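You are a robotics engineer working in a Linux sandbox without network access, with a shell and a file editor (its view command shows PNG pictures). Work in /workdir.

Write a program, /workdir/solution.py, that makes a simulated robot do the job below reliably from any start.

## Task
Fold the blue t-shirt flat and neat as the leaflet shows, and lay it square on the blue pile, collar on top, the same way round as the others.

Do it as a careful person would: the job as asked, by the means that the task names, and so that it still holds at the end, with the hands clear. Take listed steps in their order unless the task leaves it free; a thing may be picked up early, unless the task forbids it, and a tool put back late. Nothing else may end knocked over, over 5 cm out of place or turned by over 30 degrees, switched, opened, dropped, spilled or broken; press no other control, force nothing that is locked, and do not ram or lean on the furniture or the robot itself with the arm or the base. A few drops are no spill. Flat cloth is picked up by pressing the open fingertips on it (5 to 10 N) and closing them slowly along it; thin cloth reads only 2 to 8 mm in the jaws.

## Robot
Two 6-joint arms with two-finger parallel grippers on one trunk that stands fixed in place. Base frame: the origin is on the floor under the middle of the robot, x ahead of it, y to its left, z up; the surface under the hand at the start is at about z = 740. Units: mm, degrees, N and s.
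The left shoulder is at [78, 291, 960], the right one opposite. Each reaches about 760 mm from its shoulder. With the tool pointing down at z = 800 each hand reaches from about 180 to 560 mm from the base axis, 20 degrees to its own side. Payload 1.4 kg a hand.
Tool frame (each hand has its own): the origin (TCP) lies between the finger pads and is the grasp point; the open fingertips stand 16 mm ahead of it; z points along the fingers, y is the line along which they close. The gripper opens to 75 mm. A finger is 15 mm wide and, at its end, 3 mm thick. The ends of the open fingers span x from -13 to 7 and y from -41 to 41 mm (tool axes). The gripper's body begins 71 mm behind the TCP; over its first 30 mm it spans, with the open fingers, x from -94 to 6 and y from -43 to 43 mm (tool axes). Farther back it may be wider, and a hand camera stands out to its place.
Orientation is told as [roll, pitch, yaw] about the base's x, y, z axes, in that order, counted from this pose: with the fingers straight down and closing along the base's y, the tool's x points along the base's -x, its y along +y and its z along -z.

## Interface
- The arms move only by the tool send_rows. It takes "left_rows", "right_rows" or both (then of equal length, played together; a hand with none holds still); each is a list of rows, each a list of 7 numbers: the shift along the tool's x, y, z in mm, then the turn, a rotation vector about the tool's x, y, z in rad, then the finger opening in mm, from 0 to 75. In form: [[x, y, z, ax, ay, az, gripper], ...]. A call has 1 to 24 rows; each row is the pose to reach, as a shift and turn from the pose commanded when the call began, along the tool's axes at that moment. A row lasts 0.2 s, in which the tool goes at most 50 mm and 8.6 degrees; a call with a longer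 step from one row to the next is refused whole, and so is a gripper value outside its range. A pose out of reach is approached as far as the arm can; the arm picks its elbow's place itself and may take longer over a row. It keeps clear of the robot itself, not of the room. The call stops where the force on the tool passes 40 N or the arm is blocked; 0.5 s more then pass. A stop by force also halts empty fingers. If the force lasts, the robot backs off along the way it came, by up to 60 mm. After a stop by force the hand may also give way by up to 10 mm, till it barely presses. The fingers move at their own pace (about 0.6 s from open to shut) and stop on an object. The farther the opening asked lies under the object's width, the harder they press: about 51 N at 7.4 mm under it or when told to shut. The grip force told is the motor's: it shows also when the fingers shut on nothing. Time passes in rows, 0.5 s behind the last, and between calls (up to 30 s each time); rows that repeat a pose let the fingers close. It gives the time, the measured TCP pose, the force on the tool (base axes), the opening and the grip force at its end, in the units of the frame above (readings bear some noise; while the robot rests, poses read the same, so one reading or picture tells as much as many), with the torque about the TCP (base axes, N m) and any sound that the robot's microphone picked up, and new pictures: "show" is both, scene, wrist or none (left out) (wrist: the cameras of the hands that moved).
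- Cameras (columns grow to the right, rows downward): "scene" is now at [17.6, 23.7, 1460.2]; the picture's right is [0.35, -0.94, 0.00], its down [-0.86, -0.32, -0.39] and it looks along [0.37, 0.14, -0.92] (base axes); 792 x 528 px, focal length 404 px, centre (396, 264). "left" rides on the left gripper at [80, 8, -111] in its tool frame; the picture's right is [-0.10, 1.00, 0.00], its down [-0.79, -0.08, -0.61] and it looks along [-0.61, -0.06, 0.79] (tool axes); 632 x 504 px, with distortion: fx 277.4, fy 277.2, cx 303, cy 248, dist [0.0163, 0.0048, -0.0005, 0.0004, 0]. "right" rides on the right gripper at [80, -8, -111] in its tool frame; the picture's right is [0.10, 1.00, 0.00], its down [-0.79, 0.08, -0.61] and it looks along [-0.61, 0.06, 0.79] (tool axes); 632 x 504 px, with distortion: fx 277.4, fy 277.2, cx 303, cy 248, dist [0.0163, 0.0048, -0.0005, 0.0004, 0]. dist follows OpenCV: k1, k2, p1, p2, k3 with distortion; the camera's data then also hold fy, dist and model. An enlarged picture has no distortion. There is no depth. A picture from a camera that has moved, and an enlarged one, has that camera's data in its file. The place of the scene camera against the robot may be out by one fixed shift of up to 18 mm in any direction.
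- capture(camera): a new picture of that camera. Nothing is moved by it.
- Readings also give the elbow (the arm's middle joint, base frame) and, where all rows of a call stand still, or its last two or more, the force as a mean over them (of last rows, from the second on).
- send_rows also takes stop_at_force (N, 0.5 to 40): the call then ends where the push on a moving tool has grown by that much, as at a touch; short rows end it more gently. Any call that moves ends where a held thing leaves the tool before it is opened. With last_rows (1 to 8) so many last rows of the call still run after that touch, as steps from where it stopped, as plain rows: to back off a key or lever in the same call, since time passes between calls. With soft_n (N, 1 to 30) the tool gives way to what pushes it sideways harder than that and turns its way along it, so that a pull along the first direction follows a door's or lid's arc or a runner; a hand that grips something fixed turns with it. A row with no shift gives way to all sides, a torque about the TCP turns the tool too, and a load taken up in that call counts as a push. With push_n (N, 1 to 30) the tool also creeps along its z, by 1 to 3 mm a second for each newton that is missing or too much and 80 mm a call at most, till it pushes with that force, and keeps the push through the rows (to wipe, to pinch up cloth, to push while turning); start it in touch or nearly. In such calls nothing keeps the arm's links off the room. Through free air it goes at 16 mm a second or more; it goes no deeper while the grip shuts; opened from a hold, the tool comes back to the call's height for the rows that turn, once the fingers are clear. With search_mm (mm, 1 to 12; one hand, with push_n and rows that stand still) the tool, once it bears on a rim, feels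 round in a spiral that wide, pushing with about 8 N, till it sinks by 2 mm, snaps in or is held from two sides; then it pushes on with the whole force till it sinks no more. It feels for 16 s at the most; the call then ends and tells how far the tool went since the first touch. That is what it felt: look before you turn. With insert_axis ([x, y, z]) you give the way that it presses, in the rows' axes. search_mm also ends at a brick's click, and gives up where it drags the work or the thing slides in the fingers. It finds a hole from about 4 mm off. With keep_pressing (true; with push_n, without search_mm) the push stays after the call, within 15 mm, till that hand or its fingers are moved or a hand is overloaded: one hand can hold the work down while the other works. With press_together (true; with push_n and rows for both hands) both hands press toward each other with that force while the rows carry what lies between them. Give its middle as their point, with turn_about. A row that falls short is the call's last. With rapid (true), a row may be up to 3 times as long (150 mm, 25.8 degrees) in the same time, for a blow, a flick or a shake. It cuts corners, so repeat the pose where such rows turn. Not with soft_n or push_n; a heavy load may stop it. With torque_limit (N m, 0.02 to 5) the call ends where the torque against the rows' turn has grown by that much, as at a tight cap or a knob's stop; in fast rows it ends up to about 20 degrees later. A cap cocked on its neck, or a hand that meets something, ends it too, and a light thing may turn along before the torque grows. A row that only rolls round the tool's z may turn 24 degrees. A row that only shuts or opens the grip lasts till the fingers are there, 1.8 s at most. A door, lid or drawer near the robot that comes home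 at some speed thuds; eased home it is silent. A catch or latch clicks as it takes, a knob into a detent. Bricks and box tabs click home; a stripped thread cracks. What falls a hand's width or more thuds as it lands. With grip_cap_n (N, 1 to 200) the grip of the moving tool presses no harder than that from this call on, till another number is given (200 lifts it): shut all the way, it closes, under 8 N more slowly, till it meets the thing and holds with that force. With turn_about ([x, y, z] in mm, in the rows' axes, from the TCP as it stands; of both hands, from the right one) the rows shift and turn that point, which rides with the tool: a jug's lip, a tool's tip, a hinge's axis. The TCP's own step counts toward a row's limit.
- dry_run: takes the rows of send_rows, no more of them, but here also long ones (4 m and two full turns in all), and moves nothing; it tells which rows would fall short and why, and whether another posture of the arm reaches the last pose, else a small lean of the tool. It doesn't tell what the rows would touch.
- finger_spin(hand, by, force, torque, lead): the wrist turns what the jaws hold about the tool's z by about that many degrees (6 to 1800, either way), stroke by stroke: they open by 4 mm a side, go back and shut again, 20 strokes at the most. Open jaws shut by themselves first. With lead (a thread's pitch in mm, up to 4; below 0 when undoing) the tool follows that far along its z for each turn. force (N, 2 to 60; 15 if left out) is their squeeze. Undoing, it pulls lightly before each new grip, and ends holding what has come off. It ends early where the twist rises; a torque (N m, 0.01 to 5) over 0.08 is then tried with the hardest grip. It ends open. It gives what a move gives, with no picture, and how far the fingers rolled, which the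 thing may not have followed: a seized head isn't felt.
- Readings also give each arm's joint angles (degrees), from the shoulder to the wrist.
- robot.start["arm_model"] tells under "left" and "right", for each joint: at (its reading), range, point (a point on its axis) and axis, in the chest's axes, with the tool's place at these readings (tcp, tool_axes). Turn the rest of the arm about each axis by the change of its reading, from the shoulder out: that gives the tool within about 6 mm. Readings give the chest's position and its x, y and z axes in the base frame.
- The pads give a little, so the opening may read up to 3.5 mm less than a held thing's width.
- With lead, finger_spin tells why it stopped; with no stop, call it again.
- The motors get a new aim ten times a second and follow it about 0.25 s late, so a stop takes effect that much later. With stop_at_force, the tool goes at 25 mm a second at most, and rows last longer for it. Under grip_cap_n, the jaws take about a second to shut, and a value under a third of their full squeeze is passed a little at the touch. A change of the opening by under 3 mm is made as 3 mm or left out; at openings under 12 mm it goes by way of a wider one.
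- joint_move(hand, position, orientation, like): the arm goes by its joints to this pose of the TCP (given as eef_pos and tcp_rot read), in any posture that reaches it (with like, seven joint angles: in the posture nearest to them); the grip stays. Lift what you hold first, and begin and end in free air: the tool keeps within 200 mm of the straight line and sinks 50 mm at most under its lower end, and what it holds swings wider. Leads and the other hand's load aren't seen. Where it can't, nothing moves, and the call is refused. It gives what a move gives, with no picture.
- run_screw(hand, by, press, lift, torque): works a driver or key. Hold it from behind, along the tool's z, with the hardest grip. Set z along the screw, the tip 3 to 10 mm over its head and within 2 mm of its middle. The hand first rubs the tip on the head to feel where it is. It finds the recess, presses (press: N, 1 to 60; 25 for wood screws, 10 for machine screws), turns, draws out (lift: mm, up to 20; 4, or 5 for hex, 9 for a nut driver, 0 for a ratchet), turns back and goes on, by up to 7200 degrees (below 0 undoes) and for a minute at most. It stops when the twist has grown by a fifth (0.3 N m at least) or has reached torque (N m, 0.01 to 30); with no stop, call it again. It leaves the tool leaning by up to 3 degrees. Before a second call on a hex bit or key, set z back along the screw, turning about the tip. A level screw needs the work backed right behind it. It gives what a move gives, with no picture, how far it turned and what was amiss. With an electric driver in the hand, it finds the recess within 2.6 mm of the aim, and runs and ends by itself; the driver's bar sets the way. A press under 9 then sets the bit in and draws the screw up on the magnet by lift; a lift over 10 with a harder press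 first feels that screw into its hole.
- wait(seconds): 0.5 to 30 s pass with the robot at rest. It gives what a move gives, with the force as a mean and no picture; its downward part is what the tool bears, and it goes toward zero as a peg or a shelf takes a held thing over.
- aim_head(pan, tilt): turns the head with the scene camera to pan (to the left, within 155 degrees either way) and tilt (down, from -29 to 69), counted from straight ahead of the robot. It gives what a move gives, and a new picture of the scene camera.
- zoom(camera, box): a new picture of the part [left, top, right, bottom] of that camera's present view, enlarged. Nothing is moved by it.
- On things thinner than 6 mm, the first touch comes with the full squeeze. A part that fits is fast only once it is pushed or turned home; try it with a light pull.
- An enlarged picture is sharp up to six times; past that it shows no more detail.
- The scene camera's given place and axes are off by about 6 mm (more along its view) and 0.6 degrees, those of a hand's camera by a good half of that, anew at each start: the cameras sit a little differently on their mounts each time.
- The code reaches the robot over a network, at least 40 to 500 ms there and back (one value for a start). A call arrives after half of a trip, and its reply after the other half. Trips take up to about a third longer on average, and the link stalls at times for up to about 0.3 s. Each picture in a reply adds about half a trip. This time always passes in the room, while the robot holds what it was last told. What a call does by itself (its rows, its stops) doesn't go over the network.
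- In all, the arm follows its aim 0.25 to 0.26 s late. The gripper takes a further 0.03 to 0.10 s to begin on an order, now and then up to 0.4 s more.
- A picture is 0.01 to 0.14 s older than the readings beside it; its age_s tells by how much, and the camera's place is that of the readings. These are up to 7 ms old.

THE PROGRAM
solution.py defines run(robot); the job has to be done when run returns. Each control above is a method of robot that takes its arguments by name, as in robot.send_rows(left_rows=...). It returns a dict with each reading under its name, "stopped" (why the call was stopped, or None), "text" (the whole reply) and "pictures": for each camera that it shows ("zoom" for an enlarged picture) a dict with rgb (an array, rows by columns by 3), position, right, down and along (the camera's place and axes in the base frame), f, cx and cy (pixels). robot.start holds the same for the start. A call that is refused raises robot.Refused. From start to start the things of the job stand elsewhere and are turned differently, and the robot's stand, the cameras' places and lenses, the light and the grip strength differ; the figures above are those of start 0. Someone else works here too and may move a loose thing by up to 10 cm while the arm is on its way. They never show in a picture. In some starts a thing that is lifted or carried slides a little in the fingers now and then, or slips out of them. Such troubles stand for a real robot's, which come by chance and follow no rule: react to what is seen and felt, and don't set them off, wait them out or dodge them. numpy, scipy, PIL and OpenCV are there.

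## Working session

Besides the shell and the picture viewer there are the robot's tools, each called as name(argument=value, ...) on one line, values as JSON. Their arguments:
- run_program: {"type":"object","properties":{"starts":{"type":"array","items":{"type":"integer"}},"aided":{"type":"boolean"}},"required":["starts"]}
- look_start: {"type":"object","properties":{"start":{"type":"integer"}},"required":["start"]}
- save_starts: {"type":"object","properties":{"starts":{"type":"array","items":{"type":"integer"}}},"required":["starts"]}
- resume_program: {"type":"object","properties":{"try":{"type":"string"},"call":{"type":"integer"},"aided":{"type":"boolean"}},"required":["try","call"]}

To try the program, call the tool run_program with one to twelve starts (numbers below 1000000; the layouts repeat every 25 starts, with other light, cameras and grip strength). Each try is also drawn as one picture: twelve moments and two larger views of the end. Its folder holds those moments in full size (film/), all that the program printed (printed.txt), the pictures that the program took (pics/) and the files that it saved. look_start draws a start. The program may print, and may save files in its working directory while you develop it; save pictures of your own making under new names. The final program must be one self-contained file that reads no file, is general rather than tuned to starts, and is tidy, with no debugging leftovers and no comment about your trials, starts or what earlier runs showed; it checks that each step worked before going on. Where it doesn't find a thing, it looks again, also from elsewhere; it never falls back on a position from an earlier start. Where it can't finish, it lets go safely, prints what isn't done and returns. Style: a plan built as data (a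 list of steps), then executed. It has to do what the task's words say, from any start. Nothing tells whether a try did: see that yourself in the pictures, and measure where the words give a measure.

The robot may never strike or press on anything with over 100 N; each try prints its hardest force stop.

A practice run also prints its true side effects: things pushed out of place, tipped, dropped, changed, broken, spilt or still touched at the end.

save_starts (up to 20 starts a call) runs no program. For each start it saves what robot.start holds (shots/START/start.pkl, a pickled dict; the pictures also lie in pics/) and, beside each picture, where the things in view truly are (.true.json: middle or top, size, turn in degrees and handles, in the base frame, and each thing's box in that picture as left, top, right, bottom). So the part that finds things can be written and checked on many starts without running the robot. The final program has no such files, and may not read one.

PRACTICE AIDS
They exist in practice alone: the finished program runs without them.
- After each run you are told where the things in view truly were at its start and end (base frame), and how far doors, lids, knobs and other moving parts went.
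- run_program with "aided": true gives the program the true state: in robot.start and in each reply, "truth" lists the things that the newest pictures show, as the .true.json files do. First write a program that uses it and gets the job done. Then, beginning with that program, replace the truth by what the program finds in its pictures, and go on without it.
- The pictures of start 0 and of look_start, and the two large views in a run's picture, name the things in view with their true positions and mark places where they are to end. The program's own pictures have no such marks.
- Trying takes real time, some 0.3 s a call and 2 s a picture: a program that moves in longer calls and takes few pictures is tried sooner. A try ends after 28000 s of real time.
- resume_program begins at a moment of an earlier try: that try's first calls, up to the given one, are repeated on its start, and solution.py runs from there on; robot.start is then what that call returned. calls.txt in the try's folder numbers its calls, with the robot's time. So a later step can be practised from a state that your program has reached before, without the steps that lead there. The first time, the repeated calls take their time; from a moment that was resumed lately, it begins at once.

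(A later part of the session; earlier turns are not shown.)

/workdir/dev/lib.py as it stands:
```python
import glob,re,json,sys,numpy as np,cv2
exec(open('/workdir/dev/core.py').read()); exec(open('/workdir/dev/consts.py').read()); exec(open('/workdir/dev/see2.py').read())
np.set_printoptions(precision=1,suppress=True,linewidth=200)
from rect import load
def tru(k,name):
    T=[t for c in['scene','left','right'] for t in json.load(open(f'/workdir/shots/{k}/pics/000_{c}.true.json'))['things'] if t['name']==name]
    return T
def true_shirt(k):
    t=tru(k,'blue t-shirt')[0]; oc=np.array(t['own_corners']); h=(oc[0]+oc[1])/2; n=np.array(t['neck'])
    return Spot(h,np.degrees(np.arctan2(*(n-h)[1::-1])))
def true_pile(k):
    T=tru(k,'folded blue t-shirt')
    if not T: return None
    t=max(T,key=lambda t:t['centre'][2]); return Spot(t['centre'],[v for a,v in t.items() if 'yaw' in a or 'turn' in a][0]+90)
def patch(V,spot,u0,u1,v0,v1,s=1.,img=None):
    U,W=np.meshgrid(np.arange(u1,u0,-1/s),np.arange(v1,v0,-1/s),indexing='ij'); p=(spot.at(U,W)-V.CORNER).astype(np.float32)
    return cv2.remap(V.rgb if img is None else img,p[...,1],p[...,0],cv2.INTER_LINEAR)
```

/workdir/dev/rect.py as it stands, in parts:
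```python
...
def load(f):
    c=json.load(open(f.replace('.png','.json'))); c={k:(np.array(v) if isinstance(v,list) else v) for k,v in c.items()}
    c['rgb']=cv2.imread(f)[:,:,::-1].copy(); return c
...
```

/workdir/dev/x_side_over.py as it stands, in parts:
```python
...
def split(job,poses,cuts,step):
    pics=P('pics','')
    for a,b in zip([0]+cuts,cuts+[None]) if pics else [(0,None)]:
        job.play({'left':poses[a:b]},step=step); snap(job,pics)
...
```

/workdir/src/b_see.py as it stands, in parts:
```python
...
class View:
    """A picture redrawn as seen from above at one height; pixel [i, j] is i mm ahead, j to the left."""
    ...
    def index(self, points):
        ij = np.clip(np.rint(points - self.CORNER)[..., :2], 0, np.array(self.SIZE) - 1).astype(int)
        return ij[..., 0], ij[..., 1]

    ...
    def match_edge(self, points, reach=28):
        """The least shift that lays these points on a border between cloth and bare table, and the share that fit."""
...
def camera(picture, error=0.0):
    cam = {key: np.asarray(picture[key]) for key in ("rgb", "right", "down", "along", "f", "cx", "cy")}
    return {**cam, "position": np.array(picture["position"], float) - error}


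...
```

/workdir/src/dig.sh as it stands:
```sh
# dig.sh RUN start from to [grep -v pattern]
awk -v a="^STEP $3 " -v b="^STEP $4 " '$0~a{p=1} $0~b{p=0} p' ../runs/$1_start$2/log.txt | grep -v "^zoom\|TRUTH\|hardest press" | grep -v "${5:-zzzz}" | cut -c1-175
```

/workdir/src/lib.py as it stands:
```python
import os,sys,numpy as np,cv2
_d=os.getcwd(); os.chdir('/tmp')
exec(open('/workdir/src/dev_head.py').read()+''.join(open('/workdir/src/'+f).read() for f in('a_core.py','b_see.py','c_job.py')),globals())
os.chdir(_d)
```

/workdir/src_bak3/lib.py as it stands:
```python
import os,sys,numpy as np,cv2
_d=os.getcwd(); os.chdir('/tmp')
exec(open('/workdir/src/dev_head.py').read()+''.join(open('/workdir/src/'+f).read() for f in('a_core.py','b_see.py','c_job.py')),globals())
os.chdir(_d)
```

View /workdir/pics/m.png

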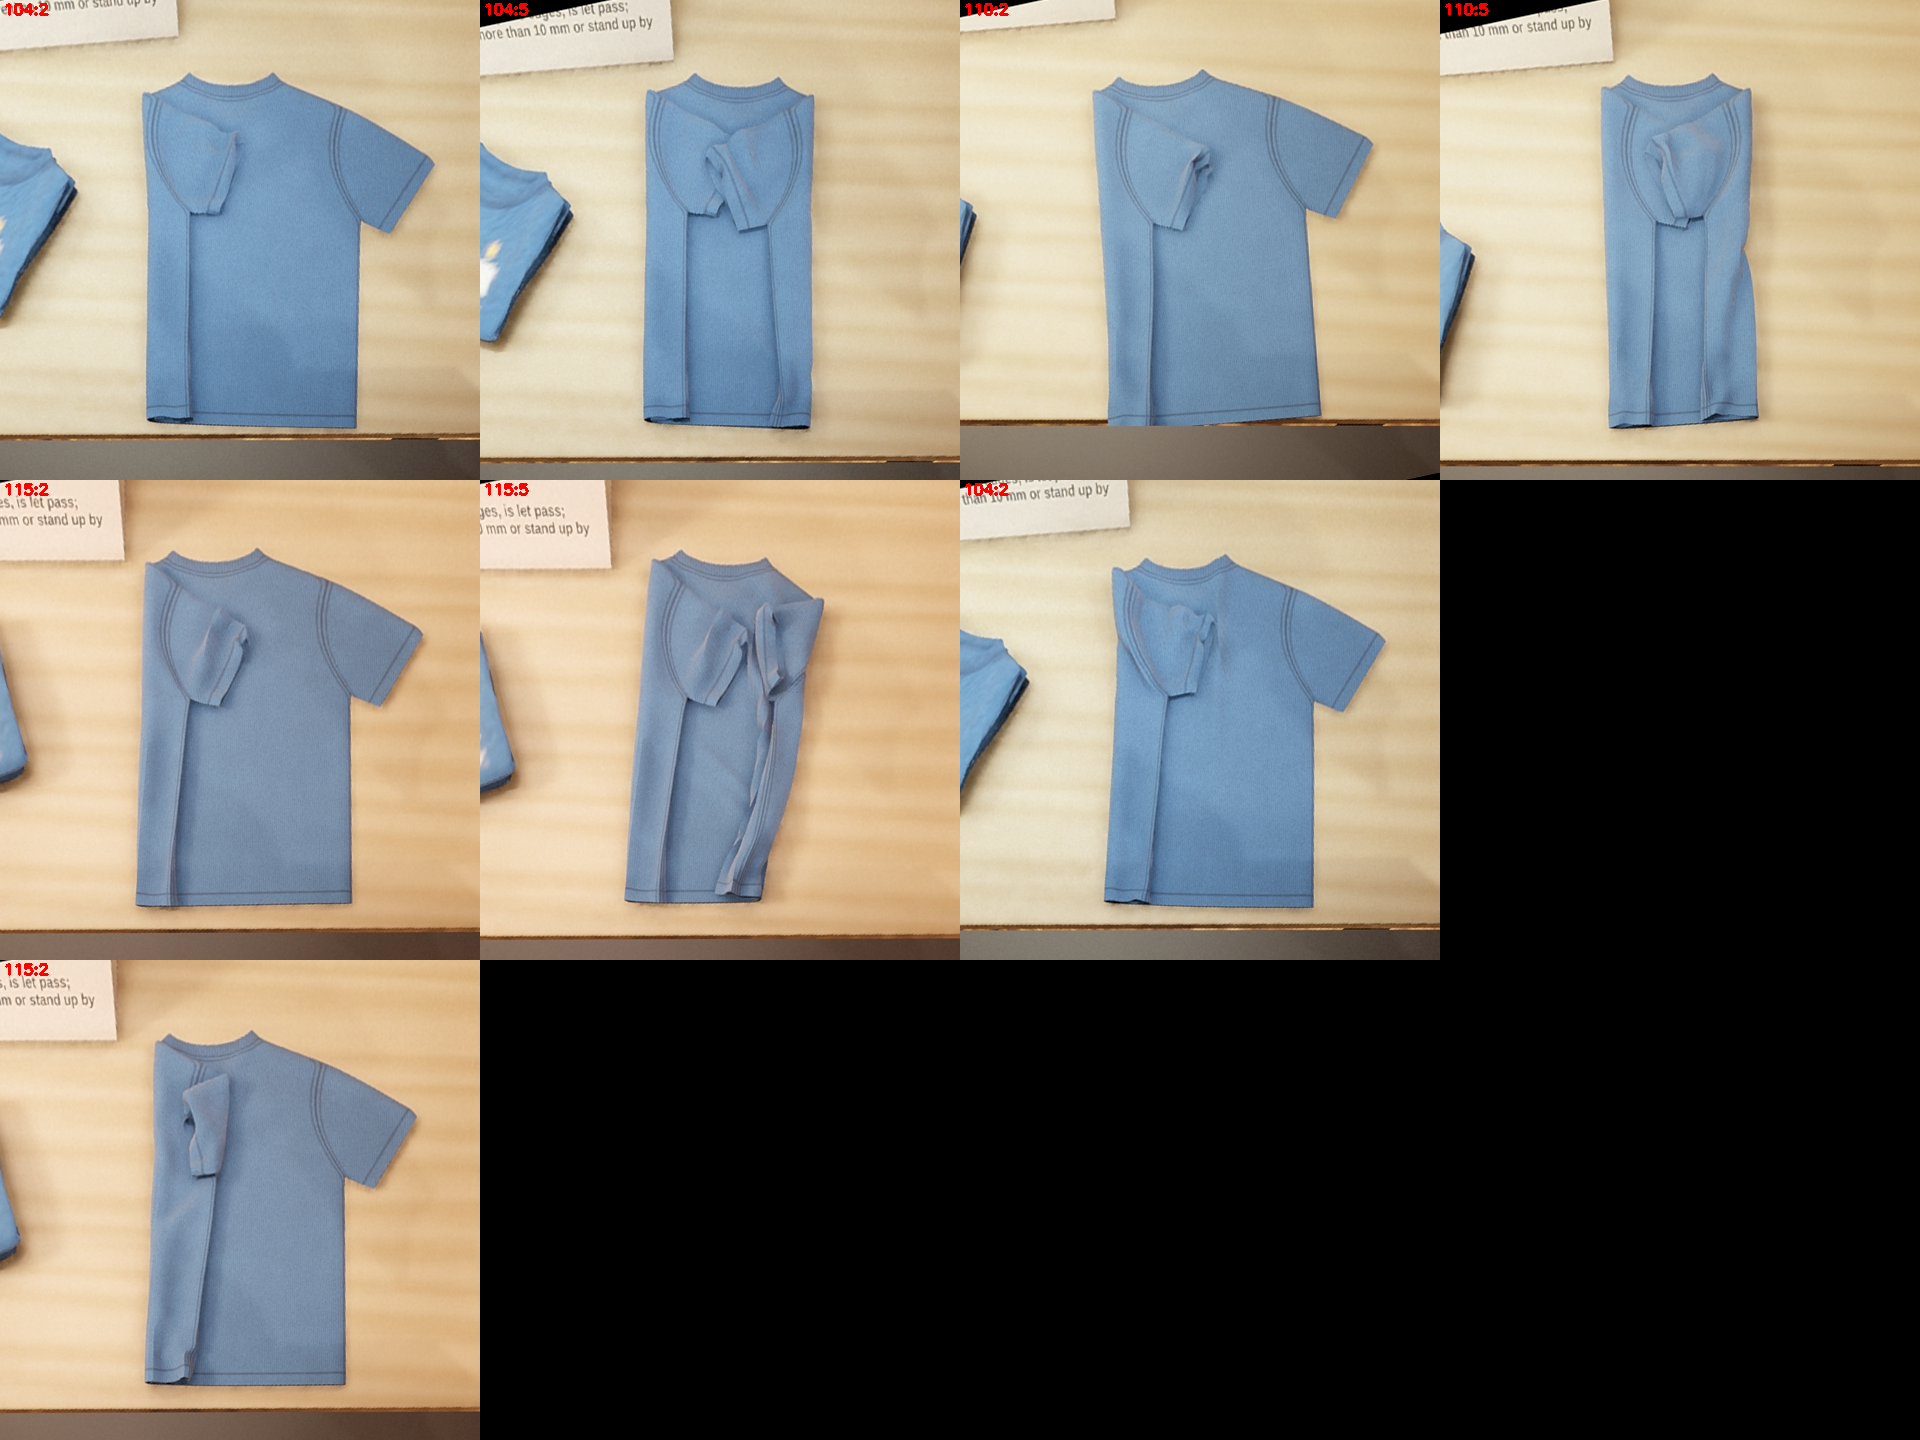

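```bash
cd /workdir/src && for s in 115 104; do echo == $s; bash dig.sh 040 $s 2 3 | awk '/^  t=/{a[n++]=$0; next}{for(i=(n>2?n-2:0);i<n;i++)print a[i]; n=0; print}' | cut -c1-150 | grep -v "130\. \|^STEP\|None" | tail -n +3 | head -24; done; cat ws2.py; grep -n "sighted\|STEP 6" ../runs/040_start119/log.txt | tail -9
```

```text
== 115
  t=15.8 l aim [557.7 177.1 763.2] err [ 0.4 -0.6  2.3] ori [-1. 10. -3.] F [2.1, -0.9, 0.1] gap 75.1
  t=15.8 r aim [245.9  92.6 764.2] err [1.  0.5 1.5] ori [ -2. -10.  -3.] F [-0.2, -0.9, 0.4] gap 75.1
sighted left [10.  3.  0.] 0.53 h 3
sighted right [-12.  24.   0.] 0.89 h 3
  t=21.0 r aim [233.9 116.6 741.4] err [-0.2 -0.5  4.7] ori [ -2. -10.  -3.] F [0.1, -1.8, 4.9] gap 34.4
  t=21.9 r aim [233.9 116.6 739.9] err [-0.8 -0.3  6. ] ori [ -2. -11.  -3.] F [2.1, 1.9, 7.4] gap 34.4
sighted left [10.  3.  0.] 0.53 h 3.06
sighted right [-12.  24.   0.] 0.9 h 3.75
  t=24.4 l aim [567.4 165.1 739.6] err [-0.   3.6  4. ] ori [-1. 10. -2.] F [-0.6, 1.5, 5.9] gap 2.2
  t=24.4 r aim [233.5  99.6 739. ] err [-3.7  5.2  5.3] ori [ -2. -11.  -2.] F [0.7, 3.6, 6.7] gap 1.9
course left [0. 0. 0.] room 16
course right [15.  0.  0.] room 4
course left [0. 0. 0.] room 4
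  t=26.5 l aim [568.1 203.7 798.3] err [-1.7 -1.  -1.7] ori [-1. 10. -3.] F [0.1, -1.1, -1.1] gap 2.2
  t=26.5 r aim [230.5 140.2 755. ] err [-0.1 -1.6 -1.2] ori [  1. -10.  12.] F [2.3, 1.5, -0.9] gap 1.9
course left [  0. -30.   0.] room 18
course right [15.  0.  0.] room 5
course left [-15. -15.   0.] room 3
  t=36.2 l aim [562.2 -78.6 761.9] err [ 0.7 -0.2  1.3] ori [  4.  25. -19.] F [-2.7, 1.5, -0.7] gap 24.1
  t=36.2 r aim [228.6  49.4 765.5] err [ 0.  -0.  -1.5] ori [  3. -10.  27.] F [1.4, 0.5, -0.7] gap 24.1
course left [  0. -15.   0.] room 50
course right [15.  0.  0.] room 8
course left [-15.   0.   0.] room 18
half Spot((222.0,-23.8),-0.1) 0.82 [81.5 79.5 76.5 75.5 75.5 72.5 70.5 71.5 72.5]
== 104
  t=18.4 l aim [544.2  91.  763.2] err [-0.6  1.6 -0.5] ori [ 0. 10. -3.] F [3.3, -1.8, -0.3] gap 74.9
  t=18.4 r aim [233.8   1.6 764.2] err [-1.3  0.9  0.3] ori [ -1. -10.  -3.] F [0.0, 0.0, -0.1] gap 74.9
sighted left [18.  0.  0.] 0.45 h 3
sighted right [ 3. 15.  0.] 0.85 h 3
  t=21.0 l aim [566.3  85.3 773.3] err [0. 0. 0.] ori [ 2. 12. -7.] F [-2.7, 2.2, 1.4] gap 30.0
  t=21.0 r aim [237.6  16.6 761. ] err [0. 0. 0.] ori [ -1. -10.  -3.] F [-1.4, -0.1, -0.4] gap 34.6
> left hand out of reach, approached as far as the arm can: row 1 (row 1: the arm can't take that pose from this posture; short by 4.0 mm and 0.0 degr
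> stopped in row 2 (left hand): the force on the tool passed its limit at 52 N (the readings are from after the stop); the commanded pose is now the m
  t=22.4 l aim [543.   93.6 746.9] err [0. 0. 0.] ori [ 1.  7. -5.] F [2.7, -1.6, -0.3] gap 30.0
  t=22.4 r aim [237.6  16.6 758.5] err [ 0.3 -0.2  1. ] ori [ -1. -10.  -3.] F [-0.7, 0.8, 0.1] gap 34.6
> stopped in row 1 (left hand): the force on the tool passed its limit at 40 N (the readings are from after the stop); the commanded pose is now the m
  t=31.5 r aim [237.6  16.6 741.6] err [-0.4 -0.1  3.7] ori [ -1. -10.  -3.] F [0.2, -0.8, 4.7] gap 34.2
  t=32.7 r aim [237.6  16.6 740.4] err [-0.6  0.   4.7] ori [ -1. -10.  -3.] F [0.6, -1.3, 6.4] gap 34.2
sighted left [20. -1.  0.] 0.45 h 2.35
sighted right [ 3. 15.  0.] 0.85 h 2.97
  t=34.9 l aim [552.7  79.4 749.6] err [0. 0. 0.] ori [ 2.  9. -8.] F [1.4, -0.1, -0.1] gap 3.0
  t=34.9 r aim [234.5  11.  746.1] err [0. 0. 0.] ori [ -1. -11.  -2.] F [-0.7, -0.3, 1.3] gap 5.7
> stopped in row 6 (left hand): the force on the tool passed its limit at 41 N (the readings are from after the stop); the commanded pose is now the m
course left [  0. -15.   0.] room 21
course right [15.  0.  0.] room 8
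course left [0. 0. 0.] room 0
  t=39.1 l aim [553.3 202.9 797.5] err [ 0.8 -0.4  0.3] ori [ 2.  9. -7.] F [-2.5, -0.2, -0.3] gap 1.9
  t=39.1 r aim [235.1 135.  754.5] err [ 2.7 -3.3 -2.6] ori [  2. -10.  12.] F [-0.1, -1.8, 1.3] gap 2.7
course left [-15. -15.   0.] room 37
"""ws2.py RUN which(thickness list) [starts] -- hand-camera pictures of the sightings with the outline drawn as guessed (white) and matched (green)"""
import sys,pickle
from lib import *
from sheet import dirs
ims=[]; want=[float(x) for x in sys.argv[2].split(',')]
for d in dirs(sys.argv[1],sys.argv[3] if len(sys.argv)>3 else None):
    for hand,point,outline,height,pic,mounts in pickle.load(open(d+'/sights.pkl','rb')):
        if height not in want: continue
        cam=camera(pic); cam['cx'],cam['cy']=mounts[hand]+(cam['cx'],cam['cy'])
        pts=outline[np.linalg.norm(outline-point,axis=1)<105]
        v=View(cam,height); off,sc=v.match_edge(pts); im=v.rgb.copy()
        for sp,c in((0,(255,255,255)),(off,(0,255,0))):
            for p in pts+sp: cv2.circle(im,tuple(map(int,v.index(p)[::-1])),1,c,-1)
        cv2.circle(im,tuple(map(int,v.index(cam['position'])[::-1])),4,(255,0,0),-1)
        i,j=v.index(point); im=np.pad(im,((150,150),(150,150),(0,0)))[i+25:i+275,j+25:j+275][::-1,::-1].copy()
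        cv2.putText(im,f"{d.split('start')[1]} {hand[0]} {off[:2]} {sc:.2f} z{cam['position'][2]-740:.0f}",(2,12),0,.45,(255,255,0)); ims.append(im)
cols=8
while len(ims)%cols: ims.append(ims[0]*0)
cv2.imwrite('/workdir/pics/m.png',np.vstack([np.hstack(ims[i:i+cols]) for i in range(0,len(ims),cols)])[:,:,::-1])
106:sighted right [15. -5.  0.] 0.34 h 3.47
107:sighted left [ 2. -4.  0.] 0.54 h 5.83
143:STEP 6 fold the hem to the collar call 49 t 96.8
148:sighted left [ 1. -5.  0.] 0.47 h 3
149:sighted right [ 0. 20.  0.] 0.07 h 3
169:sighted left [ 3. -5.  0.] 0.47 h 3
170:sighted right [0. 0. 0.] 0.0 h 3
190:sighted left [ 2. -5.  0.] 0.47 h 3
191:sighted right [9. 1. 0.] 0.04 h 3
```

```bash
cd /workdir/src && cat > ws2.py <<'E'
"""ws2.py RUN start:i,j;start:k [raw] -- hand-camera pictures of sightings (by index) with the outline as guessed (white) and matched (green)"""
import sys,pickle
from lib import *
ims=[]
for part in sys.argv[2].split(';'):
    st,idx=part.split(':'); S=pickle.load(open(f'/workdir/runs/{sys.argv[1]}_start{st}/sights.pkl','rb'))
    for k in map(int,idx.split(',')):
        hand,point,outline,height,pic,mounts=S[k]
        cam=camera(pic); cam['cx'],cam['cy']=mounts[hand]+(cam['cx'],cam['cy'])
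        pts=outline[np.linalg.norm(outline-point,axis=1)<105]
        v=View(cam,height); off,sc=v.match_edge(pts); im=v.rgb.copy()
        for sp,c in((0,(255,255,255)),(off,(0,255,0))):
            for p in pts+sp: cv2.circle(im,tuple(map(int,v.index(p)[::-1])),1,c,-1)
        cv2.circle(im,tuple(map(int,v.index(point)[::-1])),3,(255,0,0),-1)
        i,j=v.index(point); im=np.pad(im,((150,150),(150,150),(0,0)))[i+25:i+275,j+25:j+275][::-1,::-1].copy()
        cv2.putText(im,f"{st}:{k} {hand[0]} {off[:2]} {sc:.2f} z{cam['position'][2]-740:.0f}",(2,12),0,.42,(255,255,0)); ims.append(im)
        if len(sys.argv)>3: ims.append(cv2.resize(pic['rgb'],(250,250)))
cols=min(6,len(ims))
while len(ims)%cols: ims.append(ims[0]*0)
cv2.imwrite('/workdir/pics/m.png',np.vstack([np.hstack(ims[i:i+cols]) for i in range(0,len(ims),cols)])[:,:,::-1])
E
python3 ws2.py 040 "115:0,1;104:0;119:8,9,11" raw
```

```text
(no output)
```

View /workdir/pics/m.png

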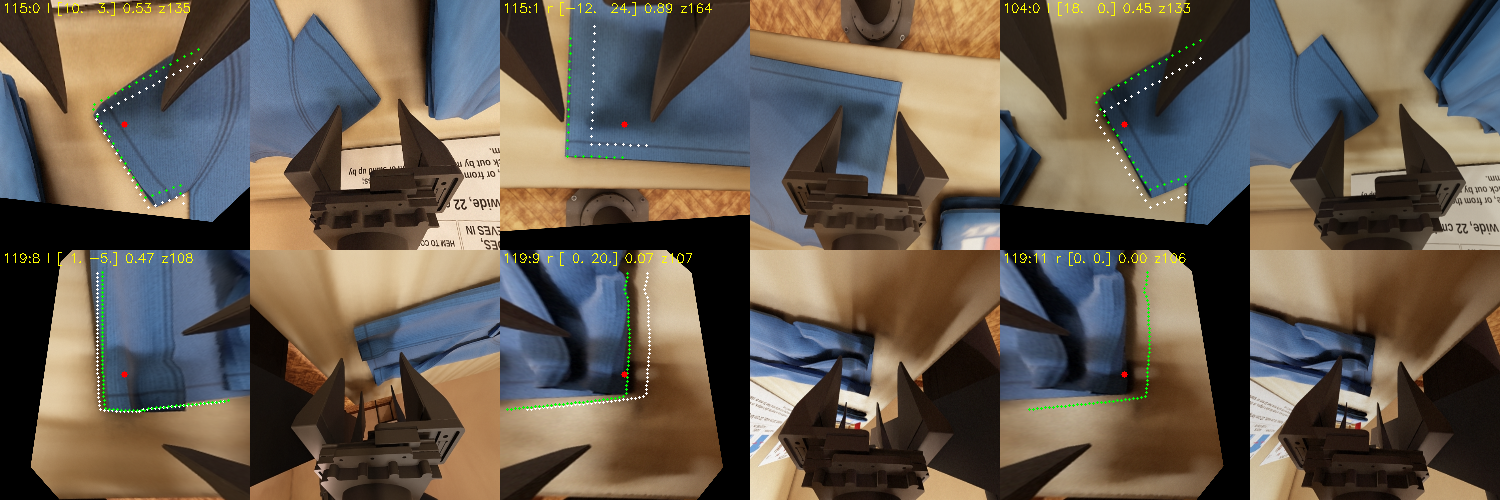

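```bash
cd /workdir/src && awk '/def fold_side/,/def side_is_in/' ../src_bak3/c_job.py; grep -h "^half" ../runs/037_*/log.txt | cut -c1-120; grep -h "STEP 2" ../runs/037_*/log.txt | cut -c1-150 | head -3; bash dig.sh 037 115 2 3 | awk '/^  t=/{a[n++]=$0; next}{for(i=(n>2?n-2:0);i<n;i++)print a[i]; n=0; print}' | cut -c1-150 | grep -v "130\. \|^STEP\|None" | head -24
```

```text
    def fold_side(self, order):
        """One hand takes the sleeve and the other the side by the hem; both lay them over the back."""
        side, shirt = self.first_side * order, self.shirt
        far, near = HANDS[::side]
        inward, outward = shirt.angle - 90 * side, shirt.v * side
        corner = shirt.at(max(P("UN", 20), 190 - shirt.at(0, 132 * side)[0]), 133 * side)
        sleeve = self.grip_at(far, shirt.at(330, 226 * side), inward, 30, 45)
        hem = self.grip_at(near, corner, inward, 34, 20, sleeve)
        parts = {"sleeve": (far, self.grip_at(far, sleeve.point, inward, 30, 45, hem)), "hem": (near, hem)}
        grips = dict(parts[name] for name in self.loose)
        self.pinch(grips, shirt.at(*(LEFT_HALF[LEFT_HALF[:, 1] > 105] * (1, side)).T), 4, 5.5)
        # The first side also draws the shirt toward the middle, where both hands reach the second.
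        pull = max(-side * shirt.point[1] - np.interp(shirt.point[0], (200, 295), (28, 0)), 0) * (order > 0 and len(grips) > 1)
        t, tips = np.linspace(0, np.pi, P("N", 32) + 1)[1:], {}
        arcs = {far: (P("DF", 248), P("HF", 95), 55 if side > 0 else 15), near: (P("DN", 62), P("HN", 32), 10)}
        for h in grips:
            way, arch, clear = arcs[h]
            height = np.maximum(arch * np.sin(t) + 3 + 12 * t / np.pi, clear * (t < 1.5) * (pull > 8))
            start = self.arms.measured(h)[0] * (1, 1, 0) + self.arms.ground[h] * UP
            tips[h] = start + np.outer(pull + way / 2 * (np.cos(t) - 1), outward) + np.outer(height, UP)
        if pull > 8:
            self.carry({h: np.linspace(self.arms.measured(h)[0] + 8 * UP, tips[h][0], 6) for h in tips}, step=12)
        self.shirt = shirt.moved(0, side * (pull + 8))
        self.lay(tips, {h: -outward * (25 if h == far else 20) for h in tips}, 24)

    def side_is_in(self, order):
half Spot((249.1,3.8),7.7) 0.8 [ 98.5  99.5 100.5 102.5 103.5 104.5 106.5 109.5 113.5]
half Spot((249.1,3.8),7.7) 0.81 [ 98.5  99.5 100.5 102.5 103.5 104.5 106.5 109.5 113.5]
half Spot((247.4,3.3),4.7) 0.72 [108.5 107.5 107.5 106.5 107.5 108.5 108.5 110.5 111.5]
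half Spot((180.6,18.3),-2.7) 0.62 [142.5 120.5 101.5  99.5  97.5  97.5  97.5  97.5  96.5]
half Spot((179.8,18.3),-2.7) 0.62 [143.5 121.5 101.5  99.5  97.5  97.5  96.5  97.5  96.5]
half Spot((179.8,18.3),-2.7) 0.62 [143.5 121.5 101.5  99.5  97.5  97.5  96.5  97.5  96.5]
half Spot((203.7,-20.1),-1.3) 0.84 [ 98.5  98.5  98.5  99.5  99.5 100.5 103.5 106.5 110.5]
half Spot((203.7,-20.1),-1.3) 0.84 [ 98.5  98.5  98.5  99.5  99.5 100.5 103.5 106.5 110.5]
half Spot((203.0,-7.8),-1.8) 0.76 [122.5 125.5 123.5 121.5 120.5 119.5 120.5 121.5 122.5]
half Spot((157.8,15.1),0.3) 0.48 [ 82.5  59.5  51.5  43.5  61.5  71.5  84.5  94.5 101.5]
half Spot((173.3,8.8),1.1) 0.57 [84.5 77.5 66.5 57.5 66.5 74.5 82.5 91.5 97.5]
half Spot((154.7,42.4),-3.8) 0.42 [ 84.5  86.5  90.5  92.5  93.5  94.5  98.5 100.5 102.5]
half Spot((291.7,0.0),0.7) 0.87 [94.5 94.5 95.5 94.5 94.5 93.5 92.5 92.5 92.5]
half Spot((291.7,0.0),0.7) 0.87 [94.5 94.5 95.5 94.5 94.5 93.5 92.5 92.5 92.5]
half Spot((290.0,10.7),-0.1) 0.81 [169.5 169.5 169.5 169.5 168.5 169.5 233.5 245.5 185.5]
half Spot((291.8,29.7),-3.3) 0.7 [100.5  97.5 101.5 102.5 104.5 105.5 107.5 109.5 110.5]
half Spot((164.8,-14.9),0.4) 0.61 [100.5 100.5  96.5  94.5  91.5  90.5  91.5  91.5  92.5]
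half Spot((186.5,-14.6),1.2) 0.65 [100.5 100.5  97.5  94.5  92.5  91.5  91.5  92.5  92.5]
half Spot((170.1,-5.8),-0.9) 0.68 [103.5 103.5  99.5  91.5  91.5  93.5  93.5  97.5  97.5]
half Spot((183.6,-25.7),4.2) 0.66 [96.5 93.5 92.5 91.5 90.5 91.5 90.5 90.5 90.5]
half Spot((183.6,-25.7),4.2) 0.66 [96.5 93.5 92.5 91.5 90.5 91.5 90.5 90.5 90.5]
half Spot((175.2,-17.3),0.5) 0.69 [ 95.5  96.5  94.5  90.5  83.5  91.5  93.5  98.5 100.5]
half Spot((289.9,-9.6),2.3) 0.87 [96.5 94.5 94.5 94.5 92.5 93.5 93.5 96.5 98.5]
half Spot((289.9,-9.6),2.3) 0.86 [96.5 94.5 94.5 94.5 92.5 93.5 93.5 96.5 98.5]
half Spot((285.8,-6.3),2.5) 0.75 [109.5 108.5 105.5  98.5 101.5 102.5 103.5 106.5 106.5]
half Spot((223.5,-21.1),0.0) 0.84 [100.5  99.5  98.5  96.5  94.5  93.5  93.5  92.5  91.5]
half Spot((223.5,-21.1),0.0) 0.84 [100.5  99.5  98.5  96.5  94.5  93.5  93.5  92.5  91.5]
half Spot((210.7,-3.2),-4.6) 0.77 [142.5 137.5 137.5 133.5 129.5 123.5 118.5 125.5 133.5]
half Spot((209.1,-2.3),-5.1) 0.72 [ 84.5  93.5 104.5 112.5 116.5 117.5 117.5 125.5 134.5]
half Spot((244.8,24.9),-0.0) 0.82 [162.5 163.5 164.5 165.5 165.5 212.5 237.5 247.5 183.5]
half Spot((240.3,9.4),0.5) 0.79 [82.5 83.5 86.5 87.5 87.5 87.5 88.5 90.5 92.5]
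half Spot((240.3,9.0),0.5) 0.78 [82.5 83.5 85.5 87.5 87.5 86.5 88.5 90.5 91.5]
half Spot((235.5,16.2),0.2) 0.75 [91.5 90.5 89.5 89.5 88.5 85.5 81.5 88.5 96.5]
half Spot((206.7,20.1),0.3) 0.8 [ 92.5  95.5  98.5 100.5 101.5 101.5 104.5 108.5 110.5]
half Spot((206.7,20.1),0.3) 0.8 [ 92.5  95.5  98.5 100.5 101.5 101.5 105.5 108.5 110.5]
half Spot((198.7,21.8),-0.7) 0.68 [106.5 105.5 105.5 104.5 105.5 104.5 106.5 108.5 111.5]
STEP 2 fold the first side and sleeve in call 6 t 10.0 layout 0 {'PH': 12} error [  5.8  -4.1 -11. ]
STEP 2 fold the first side and sleeve in call 6 t 9.5 layout 3 {} error [ 7.2  9.8 -3.6]
STEP 2 fold the first side and sleeve in call 6 t 11.8 layout 4 {'RL': [10, 20, 0]} error [ 3.3 13.7 -7.3]
grip left [558.4 162.  740. ] off 0.0 yaw -1.39 tilt 10.0 room 21
grip right [246.2  76.6 740. ] off 0.0 yaw -1.39 tilt -10.0 room 4
grip left [558.4 162.  740. ] off 0.0 yaw -1.39 tilt 10.0 room 7
  t=15.8 l aim [558.8 177.  760. ] err [ 0.8 -0.4  2.6] ori [-1. 10. -0.] F [1.6, 0.1, -0.1] gap 75.1
  t=15.8 r aim [246.7  93.6 760. ] err [0.3 0.1 0.6] ori [ -1. -10.   0.] F [-1.0, -1.9, 0.2] gap 75.1
sighted left [10.  4.] 0.51
sighted right [-13.  24.] 0.92
  t=23.5 l aim [568.4 166.  739.4] err [0.5 3.6 4.5] ori [-2. 10.  1.] F [0.3, 1.4, 4.8] gap 2.6
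  t=23.5 r aim [233.2 100.6 740.8] err [-2.4  5.2  4.1] ori [ -2. -11.   1.] F [-0.3, 0.6, 4.4] gap 3.0
course left [0. 0. 0.] room 8
course right [0. 0. 0.] room 3
course left [0. 0. 0.] room 3
  t=25.7 l aim [569.7 203.7 798.9] err [-1.1 -0.4 -2.2] ori [-1. 10. -0.] F [-3.4, 0.3, -0.6] gap 2.6
  t=25.7 r aim [231.7 140.3 755.8] err [-0.3  0.6  0.5] ori [ -1. -10.   1.] F [-1.9, -2.3, 0.7] gap 3.0
course left [  0. -30.   0.] room 17
course right [30.  0.  0.] room 6
course left [  0. -30.   0.] room 6
  t=35.3 l aim [563.1 -68.6 759. ] err [ 1.1 -1.3  1.3] ori [-2. 40.  0.] F [-2.2, 2.6, 1.1] gap 24.4
  t=35.3 r aim [229.7  58.4 766.8] err [-1.  -0.7 -0.4] ori [ 3. -9. 30.] F [0.0, 0.2, -0.5] gap 24.1
course left [0. 0. 0.] room 11
course right [15.  0.  0.] room 3
course left [0. 0. 0.] room 3
half Spot((223.5,-21.1),0.0) 0.84 [100.5  99.5  98.5  96.5  94.5  93.5  93.5  92.5  91.5]
```

```bash
cd /workdir/src && for s in 037_start115 040_start115 037_start104 040_start104; do echo == $s; grep -h "^STEP [2-3]\|TRUTH c" ../runs/$s/log.txt | awk '/^STEP/{if(l)print l; l=""; next}{l=$0}' | sed 's/corners.*//' | cut -c1-260 | head -2; done; bash dig.sh 040 115 2 3 | grep -n "t=3[0-9]\|t=2[4-9]" | cut -c1-140; bash dig.sh 037 115 2 3 | grep -n "t=3[0-9]\|t=2[4-9]" | cut -c1-140; ls ../runs/040_start115/film
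```

```text
== 037_start115
  TRUTH c [456.0, -60.0, 742.0] own [[221.0, -221.0, 742.0], [229.0, 112.0, 742.0], [575.0, 188.0, 742.0], [565.0, -315.0, 743.0]] top 750.0 neck [659.0, -65.0, 742.0] 
  TRUTH c [456.0, -49.0, 744.0] own [[228.0, -191.0, 742.0], [222.0, 39.0, 756.0], [565.0, -55.0, 756.0], [575.0, -273.0, 742.0]] top 762.0 neck [658.0, -18.0, 742.0] 
== 040_start115
  TRUTH c [456.0, -60.0, 742.0] own [[221.0, -221.0, 742.0], [229.0, 112.0, 742.0], [575.0, 188.0, 742.0], [565.0, -315.0, 743.0]] top 750.0 neck [659.0, -65.0, 742.0] 
  TRUTH c [455.0, -59.0, 745.0] own [[225.0, -193.0, 742.0], [228.0, 5.0, 758.0], [567.0, 4.0, 765.0], [573.0, -275.0, 742.0]] top 775.0 neck [655.0, -23.0, 742.0] 
== 037_start104
  TRUTH c [447.0, -140.0, 742.0] own [[214.0, -304.0, 742.0], [218.0, 29.0, 742.0], [565.0, 111.0, 743.0], [559.0, -394.0, 743.0]] top 748.0 neck [650.0, -143.0, 742.0] 
  TRUTH c [438.0, -41.0, 744.0] own [[203.0, -178.0, 742.0], [214.0, 32.0, 758.0], [571.0, -30.0, 753.0], [547.0, -270.0, 742.0]] top 760.0 neck [639.0, -20.0, 742.0] 
== 040_start104
  TRUTH c [447.0, -140.0, 742.0] own [[214.0, -304.0, 742.0], [218.0, 29.0, 742.0], [565.0, 111.0, 743.0], [559.0, -394.0, 743.0]] top 748.0 neck [650.0, -143.0, 742.0] 
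  TRUTH c [450.0, -51.0, 745.0] own [[217.0, -185.0, 742.0], [221.0, 28.0, 757.0], [582.0, -51.0, 755.0], [564.0, -270.0, 742.0]] top 771.0 neck [648.0, -26.0, 742.0] 
23:  t=24.4 l aim [567.4 165.1 739.6] err [-0.   3.6  4. ] ori [-1. 10. -2.] F [-0.6, 1.5, 5.9] gap 2.2
24:  t=24.4 r aim [233.5  99.6 739. ] err [-3.7  5.2  5.3] ori [ -2. -11.  -2.] F [0.7, 3.6, 6.7] gap 1.9
28:  t=26.5 l aim [568.1 203.7 798.3] err [-1.7 -1.  -1.7] ori [-1. 10. -3.] F [0.1, -1.1, -1.1] gap 2.2
29:  t=26.5 r aim [230.5 140.2 755. ] err [-0.1 -1.6 -1.2] ori [  1. -10.  12.] F [2.3, 1.5, -0.9] gap 1.9
33:  t=32.3 l aim [563.5 -15.9 822.5] err [-1.8  0.4 -1.2] ori [  2.  21. -15.] F [-2.2, 1.8, -0.1] gap 1.9
34:  t=32.3 r aim [229.3  79.8 781. ] err [ 1.1 -0.1 -2.7] ori [  3. -10.  23.] F [0.2, 0.6, 0.2] gap 1.9
35:  t=34.5 l aim [562.7 -53.6 758.3] err [-0.7  0.8  1.1] ori [  4.  24. -19.] F [2.2, -1.6, 0.3] gap 1.9
36:  t=34.5 r aim [229.1  69.4 760. ] err [ 1.  -1.4 -0.5] ori [  3. -10.  27.] F [-0.6, -1.6, 0.4] gap 1.9
37:  t=36.2 l aim [562.2 -78.6 761.9] err [ 0.7 -0.2  1.3] ori [  4.  25. -19.] F [-2.7, 1.5, -0.7] gap 24.1
38:  t=36.2 r aim [228.6  49.4 765.5] err [ 0.  -0.  -1.5] ori [  3. -10.  27.] F [1.4, 0.5, -0.7] gap 24.1
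42:  t=37.8 l aim [562.2 -78.6 816.9] err [ 1.  -0.1  0.1] ori [ 11.  23. -35.] F [2.5, -1.9, -0.9] gap 24.1
43:  t=37.8 r aim [228.6  49.4 820.5] err [-1.5 -0.1 -1.8] ori [ 6. -8. 42.] F [0.4, 1.9, 0.5] gap 24.1
25:  t=25.7 l aim [569.7 203.7 798.9] err [-1.1 -0.4 -2.2] ori [-1. 10. -0.] F [-3.4, 0.3, -0.6] gap 2.6
26:  t=25.7 r aim [231.7 140.3 755.8] err [-0.3  0.6  0.5] ori [ -1. -10.   1.] F [-1.9, -2.3, 0.7] gap 3.0
30:  t=31.4 l aim [564.6  -7.3 823. ] err [-0.7  0.2  1.6] ori [-2. 32.  1.] F [1.7, -0.8, 0.5] gap 2.6
31:  t=31.4 r aim [230.4  87.5 780.4] err [ 0.1 -1.1 -2.1] ori [  2. -10.  22.] F [1.3, 1.6, 0.4] gap 3.0
32:  t=33.7 l aim [563.7 -43.6 758.9] err [-0.2  0.7  1.4] ori [-2. 40.  0.] F [1.2, -1.7, 1.0] gap 2.6
33:  t=33.7 r aim [230.2  78.4 760.8] err [ 0.4 -0.7  0.3] ori [ 4. -9. 30.] F [1.1, 0.6, -0.5] gap 3.0
34:  t=35.3 l aim [563.1 -68.6 759. ] err [ 1.1 -1.3  1.3] ori [-2. 40.  0.] F [-2.2, 2.6, 1.1] gap 24.4
35:  t=35.3 r aim [229.7  58.4 766.8] err [-1.  -0.7 -0.4] ori [ 3. -9. 30.] F [0.0, 0.2, -0.5] gap 24.1
39:  t=36.8 l aim [563.1 -68.6 814. ] err [-0.   0.5 -0.4] ori [-2. 40.  1.] F [-1.3, 0.4, -0.4] gap 24.4
40:  t=36.8 r aim [229.7  58.4 821.8] err [ 1.3 -1.1 -1.3] ori [ 6. -8. 45.] F [1.0, 1.0, -1.7] gap 24.1
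00_0s.png
01_4s.png
02_16s.png
03_21s.png
04_27s.png
05_38s.png
06_43s.png
07_54s.png
08_60s.png
09_65s.png
10_77s.png
11_79s.png
```

```bash
cd /workdir/src && bash dig.sh 040 103 7 8 | grep -v "130\. " | cut -c1-150 | head -40; grep -h "^twirl\|^packet" ../runs/040_*/log.txt ../runs/037_*/log.txt | cut -c1-75 | awk '/^twirl/{t=$0; next}{if(t)print p" | "t" | "$2; t=""; p=$2}'; python3 row.py 040 6,7:0,7:1 200 1.0 3 103
```

```text
STEP 7 turn the packet round call 93 t 135.5
twirl right 190.32 first -70.0 room 15.0
  t=139.4 r aim [430.4  -7.6 814. ] err [1.4 0.6 0.5] ori [-70.  -0.   0.] F [-1.2, -1.1, -0.5] gap 74.9
  t=140.4 r aim [430.4  -7.6 754. ] err [0.5 1.4 2.3] ori [-70.  -0.   0.] F [-1.2, -0.6, 2.3] gap 74.9
  t=141.1 r aim [430.4  -7.6 750.9] err [-0.4  0.7  1.7] ori [-70.  -0.   0.] F [-0.4, 0.0, 2.2] gap 74.9
  t=141.9 r aim [430.4  -7.6 747.7] err [-1.   0.7  2.3] ori [-70.  -0.   0.] F [0.4, 0.7, 2.8] gap 74.9
  t=142.7 r aim [430.4  -7.6 746.1] err [-1.3  0.7  3. ] ori [-70.  -0.   0.] F [0.8, -0.6, 3.5] gap 74.9
  t=143.4 r aim [430.4  -7.6 744.6] err [-1.   1.   3.1] ori [-70.  -0.   0.] F [-1.1, -1.0, 5.1] gap 74.9
  t=148.8 r aim [356.2 -69.8 744.6] err [10.6 10.4  4.1] ori [106.   2.  -3.] F [0.1, 3.7, 9.2] gap 74.6
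  t=149.9 r aim [350.  -75.  744.6] err [10.2  9.7  4.1] ori [121.   1.  -3.] F [0.7, 2.0, 8.7] gap 74.6
course right [0. 0. 0.] room 86
  t=151.3 r aim [350.  -75.  814.6] err [-0.  -0.8  0.1] ori [120.  -0.   0.] F [0.6, -1.0, -0.4] gap 74.9
  t=156.7 r aim [ 148.2 -518.9  960.1] err [-0.3 -0.3  0. ] ori [-53.  -0.  -0.] F [-0.2, 1.4, 0.0] gap 74.9
packet Spot((345.1,-16.8),221.9) length 186.0 [196. 208. 216. 212. 209. 207. 205. 206. 214. 217. 196.]
AGAIN turn the packet round
twirl right -51.86 first 30.0 room 15.0
  t=161.3 r aim [345.1 -16.8 814. ] err [-2.5 -0.2  0.7] ori [30. -0.  0.] F [-2.0, -1.6, 0.5] gap 74.9
  t=162.2 r aim [345.1 -16.8 754. ] err [-1.2 -0.7  1.6] ori [30.  0.  0.] F [-0.7, 0.0, 1.8] gap 74.9
  t=163.0 r aim [345.1 -16.8 751.3] err [-1.4 -0.6  1.5] ori [30. -0.  0.] F [-2.6, -1.1, 2.7] gap 74.9
  t=163.8 r aim [345.1 -16.8 750. ] err [-1.  -0.9  1.9] ori [30. -0.  0.] F [-0.8, 0.3, 3.1] gap 74.9
  t=164.6 r aim [345.1 -16.8 748.6] err [-1.  -0.7  2.9] ori [30. -0.  0.] F [-1.8, -0.8, 5.0] gap 74.9
  t=166.6 r aim [350.  -75.  748.6] err [4.9 5.6 3.2] ori [-22.   0.   2.] F [1.7, 1.5, 5.3] gap 74.6
course right [0. 0. 0.] room 82
  t=167.9 r aim [350.  -75.  818.6] err [-1.6 -0.5 -0.5] ori [-22.  -0.   0.] F [0.8, 0.3, -0.9] gap 74.9
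packet Spot((339.2,-71.2),194.9) length 181.0 [193. 207. 213. 213. 210. 208. 198. 206. 212. 217. 214.]
Spot((443.8,4.6),8.7) | twirl right 189.32 first -70.0 room 15.0 | Spot((338.9,-97.1),185.2)
Spot((430.4,-7.6),7.7) | twirl right 190.32 first -70.0 room 15.0 | Spot((345.1,-16.8),221.9)
Spot((345.1,-16.8),221.9) | twirl right -51.86 first 30.0 room 15.0 | Spot((339.2,-71.2),194.9)
Spot((339.2,-71.2),194.9) | twirl left -56.01 first 40.0 room 15.0 | Spot((439.1,24.3),2.3)
Spot((439.1,24.3),2.3) | twirl right -194.27 first 120.0 room 15.0 | Spot((336.5,-78.8),178.8)
Spot((428.7,5.2),2.0) | twirl right -194.04 first 120.0 room 15.0 | Spot((360.2,-69.0),202.1)
Spot((360.2,-69.0),202.1) | twirl right -25.49 first 20.0 room 15.0 | Spot((374.9,-71.3),184.2)
Spot((440.0,11.4),1.2) | twirl right -193.17 first 120.0 room 15.0 | Spot((381.4,-84.9),184.8)
Spot((435.6,3.2),0.5) | twirl right -192.46 first 120.0 room 15.0 | Spot((339.1,-74.8),190.3)
Spot((437.3,11.3),-4.6) | twirl right -187.36 first 110.0 room 15.0 | Spot((338.6,-80.7),174.9)
Spot((428.9,-39.2),2.1) | twirl right -194.12 first 120.0 room 15.0 | Spot((337.2,-85.3),184.6)
Spot((442.5,30.8),1.7) | twirl right -193.73 first 130.0 room 15.0 | Spot((338.0,-76.2),188.5)
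Spot((434.8,29.1),4.8) | twirl right 193.23 first -70.0 room 15.0 | Spot((339.2,-82.0),188.9)
Spot((339.2,-82.0),188.9) | twirl left -10.25 first -110.0 room 15.0 | Spot((441.8,-44.1),2.0)
Spot((441.8,-44.1),2.0) | twirl right -194.04 first 120.0 room 15.0 | Spot((324.9,-95.2),190.3)
Spot((324.9,-95.2),190.3) | twirl left -10.92 first 0.0 room 15.0 | Spot((441.9,23.0),91.5)
Spot((441.9,23.0),91.5) | twirl right 106.45 first -50.0 room 15.0 | Spot((344.7,-59.7),184.4)
Spot((344.7,-59.7),184.4) | twirl left -47.15 first 30.0 room 15.0 | Spot((427.6,16.5),-5.4)
Spot((427.6,16.5),-5.4) | twirl right -186.6 first 110.0 room 15.0 | Spot((361.3,-60.2),189.9)
Spot((442.5,-16.8),0.6) | twirl right -192.61 first 120.0 room 15.0 | Spot((333.0,-81.7),178.0)
Spot((333.0,-81.7),178.0) | twirl left 10.29 first -10.0 room 15.0 | Spot((440.5,-8.4),1.1)
Spot((440.5,-8.4),1.1) | twirl right -193.07 first 120.0 room 15.0 | Spot((356.8,-90.5),195.3)
Spot((356.8,-90.5),195.3) | twirl left -1.45 first 0.0 room 15.0 | Spot((447.0,8.8),-1.2)
Spot((447.0,8.8),-1.2) | twirl right -190.85 first 120.0 room 15.0 | Spot((390.4,-82.0),194.8)
Spot((390.4,-82.0),194.8) | twirl left -1.58 first -80.0 room 15.0 | Spot((443.6,-20.1),-9.4)
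Spot((443.6,-20.1),-9.4) | twirl right -182.63 first 110.0 room 15.0 | Spot((355.1,-99.6),121.5)
Spot((355.1,-99.6),121.5) | twirl right 76.5 first -40.0 room 15.0 | Spot((341.1,-84.3),159.6)
Spot((341.1,-84.3),159.6) | twirl right 31.16 first -10.0 room 15.0 | Spot((340.5,-79.2),170.5)
Spot((449.2,22.6),2.9) | twirl left -194.92 first 70.0 room 15.0 | Spot((330.8,-75.2),179.0)
Spot((330.8,-75.2),179.0) | twirl left -4.81 first -10.0 room 15.0 | Spot((452.0,28.7),-2.0)
Spot((452.0,28.7),-2.0) | twirl right -189.96 first 140.0 room 15.0 | Spot((334.0,-78.3),181.5)
```

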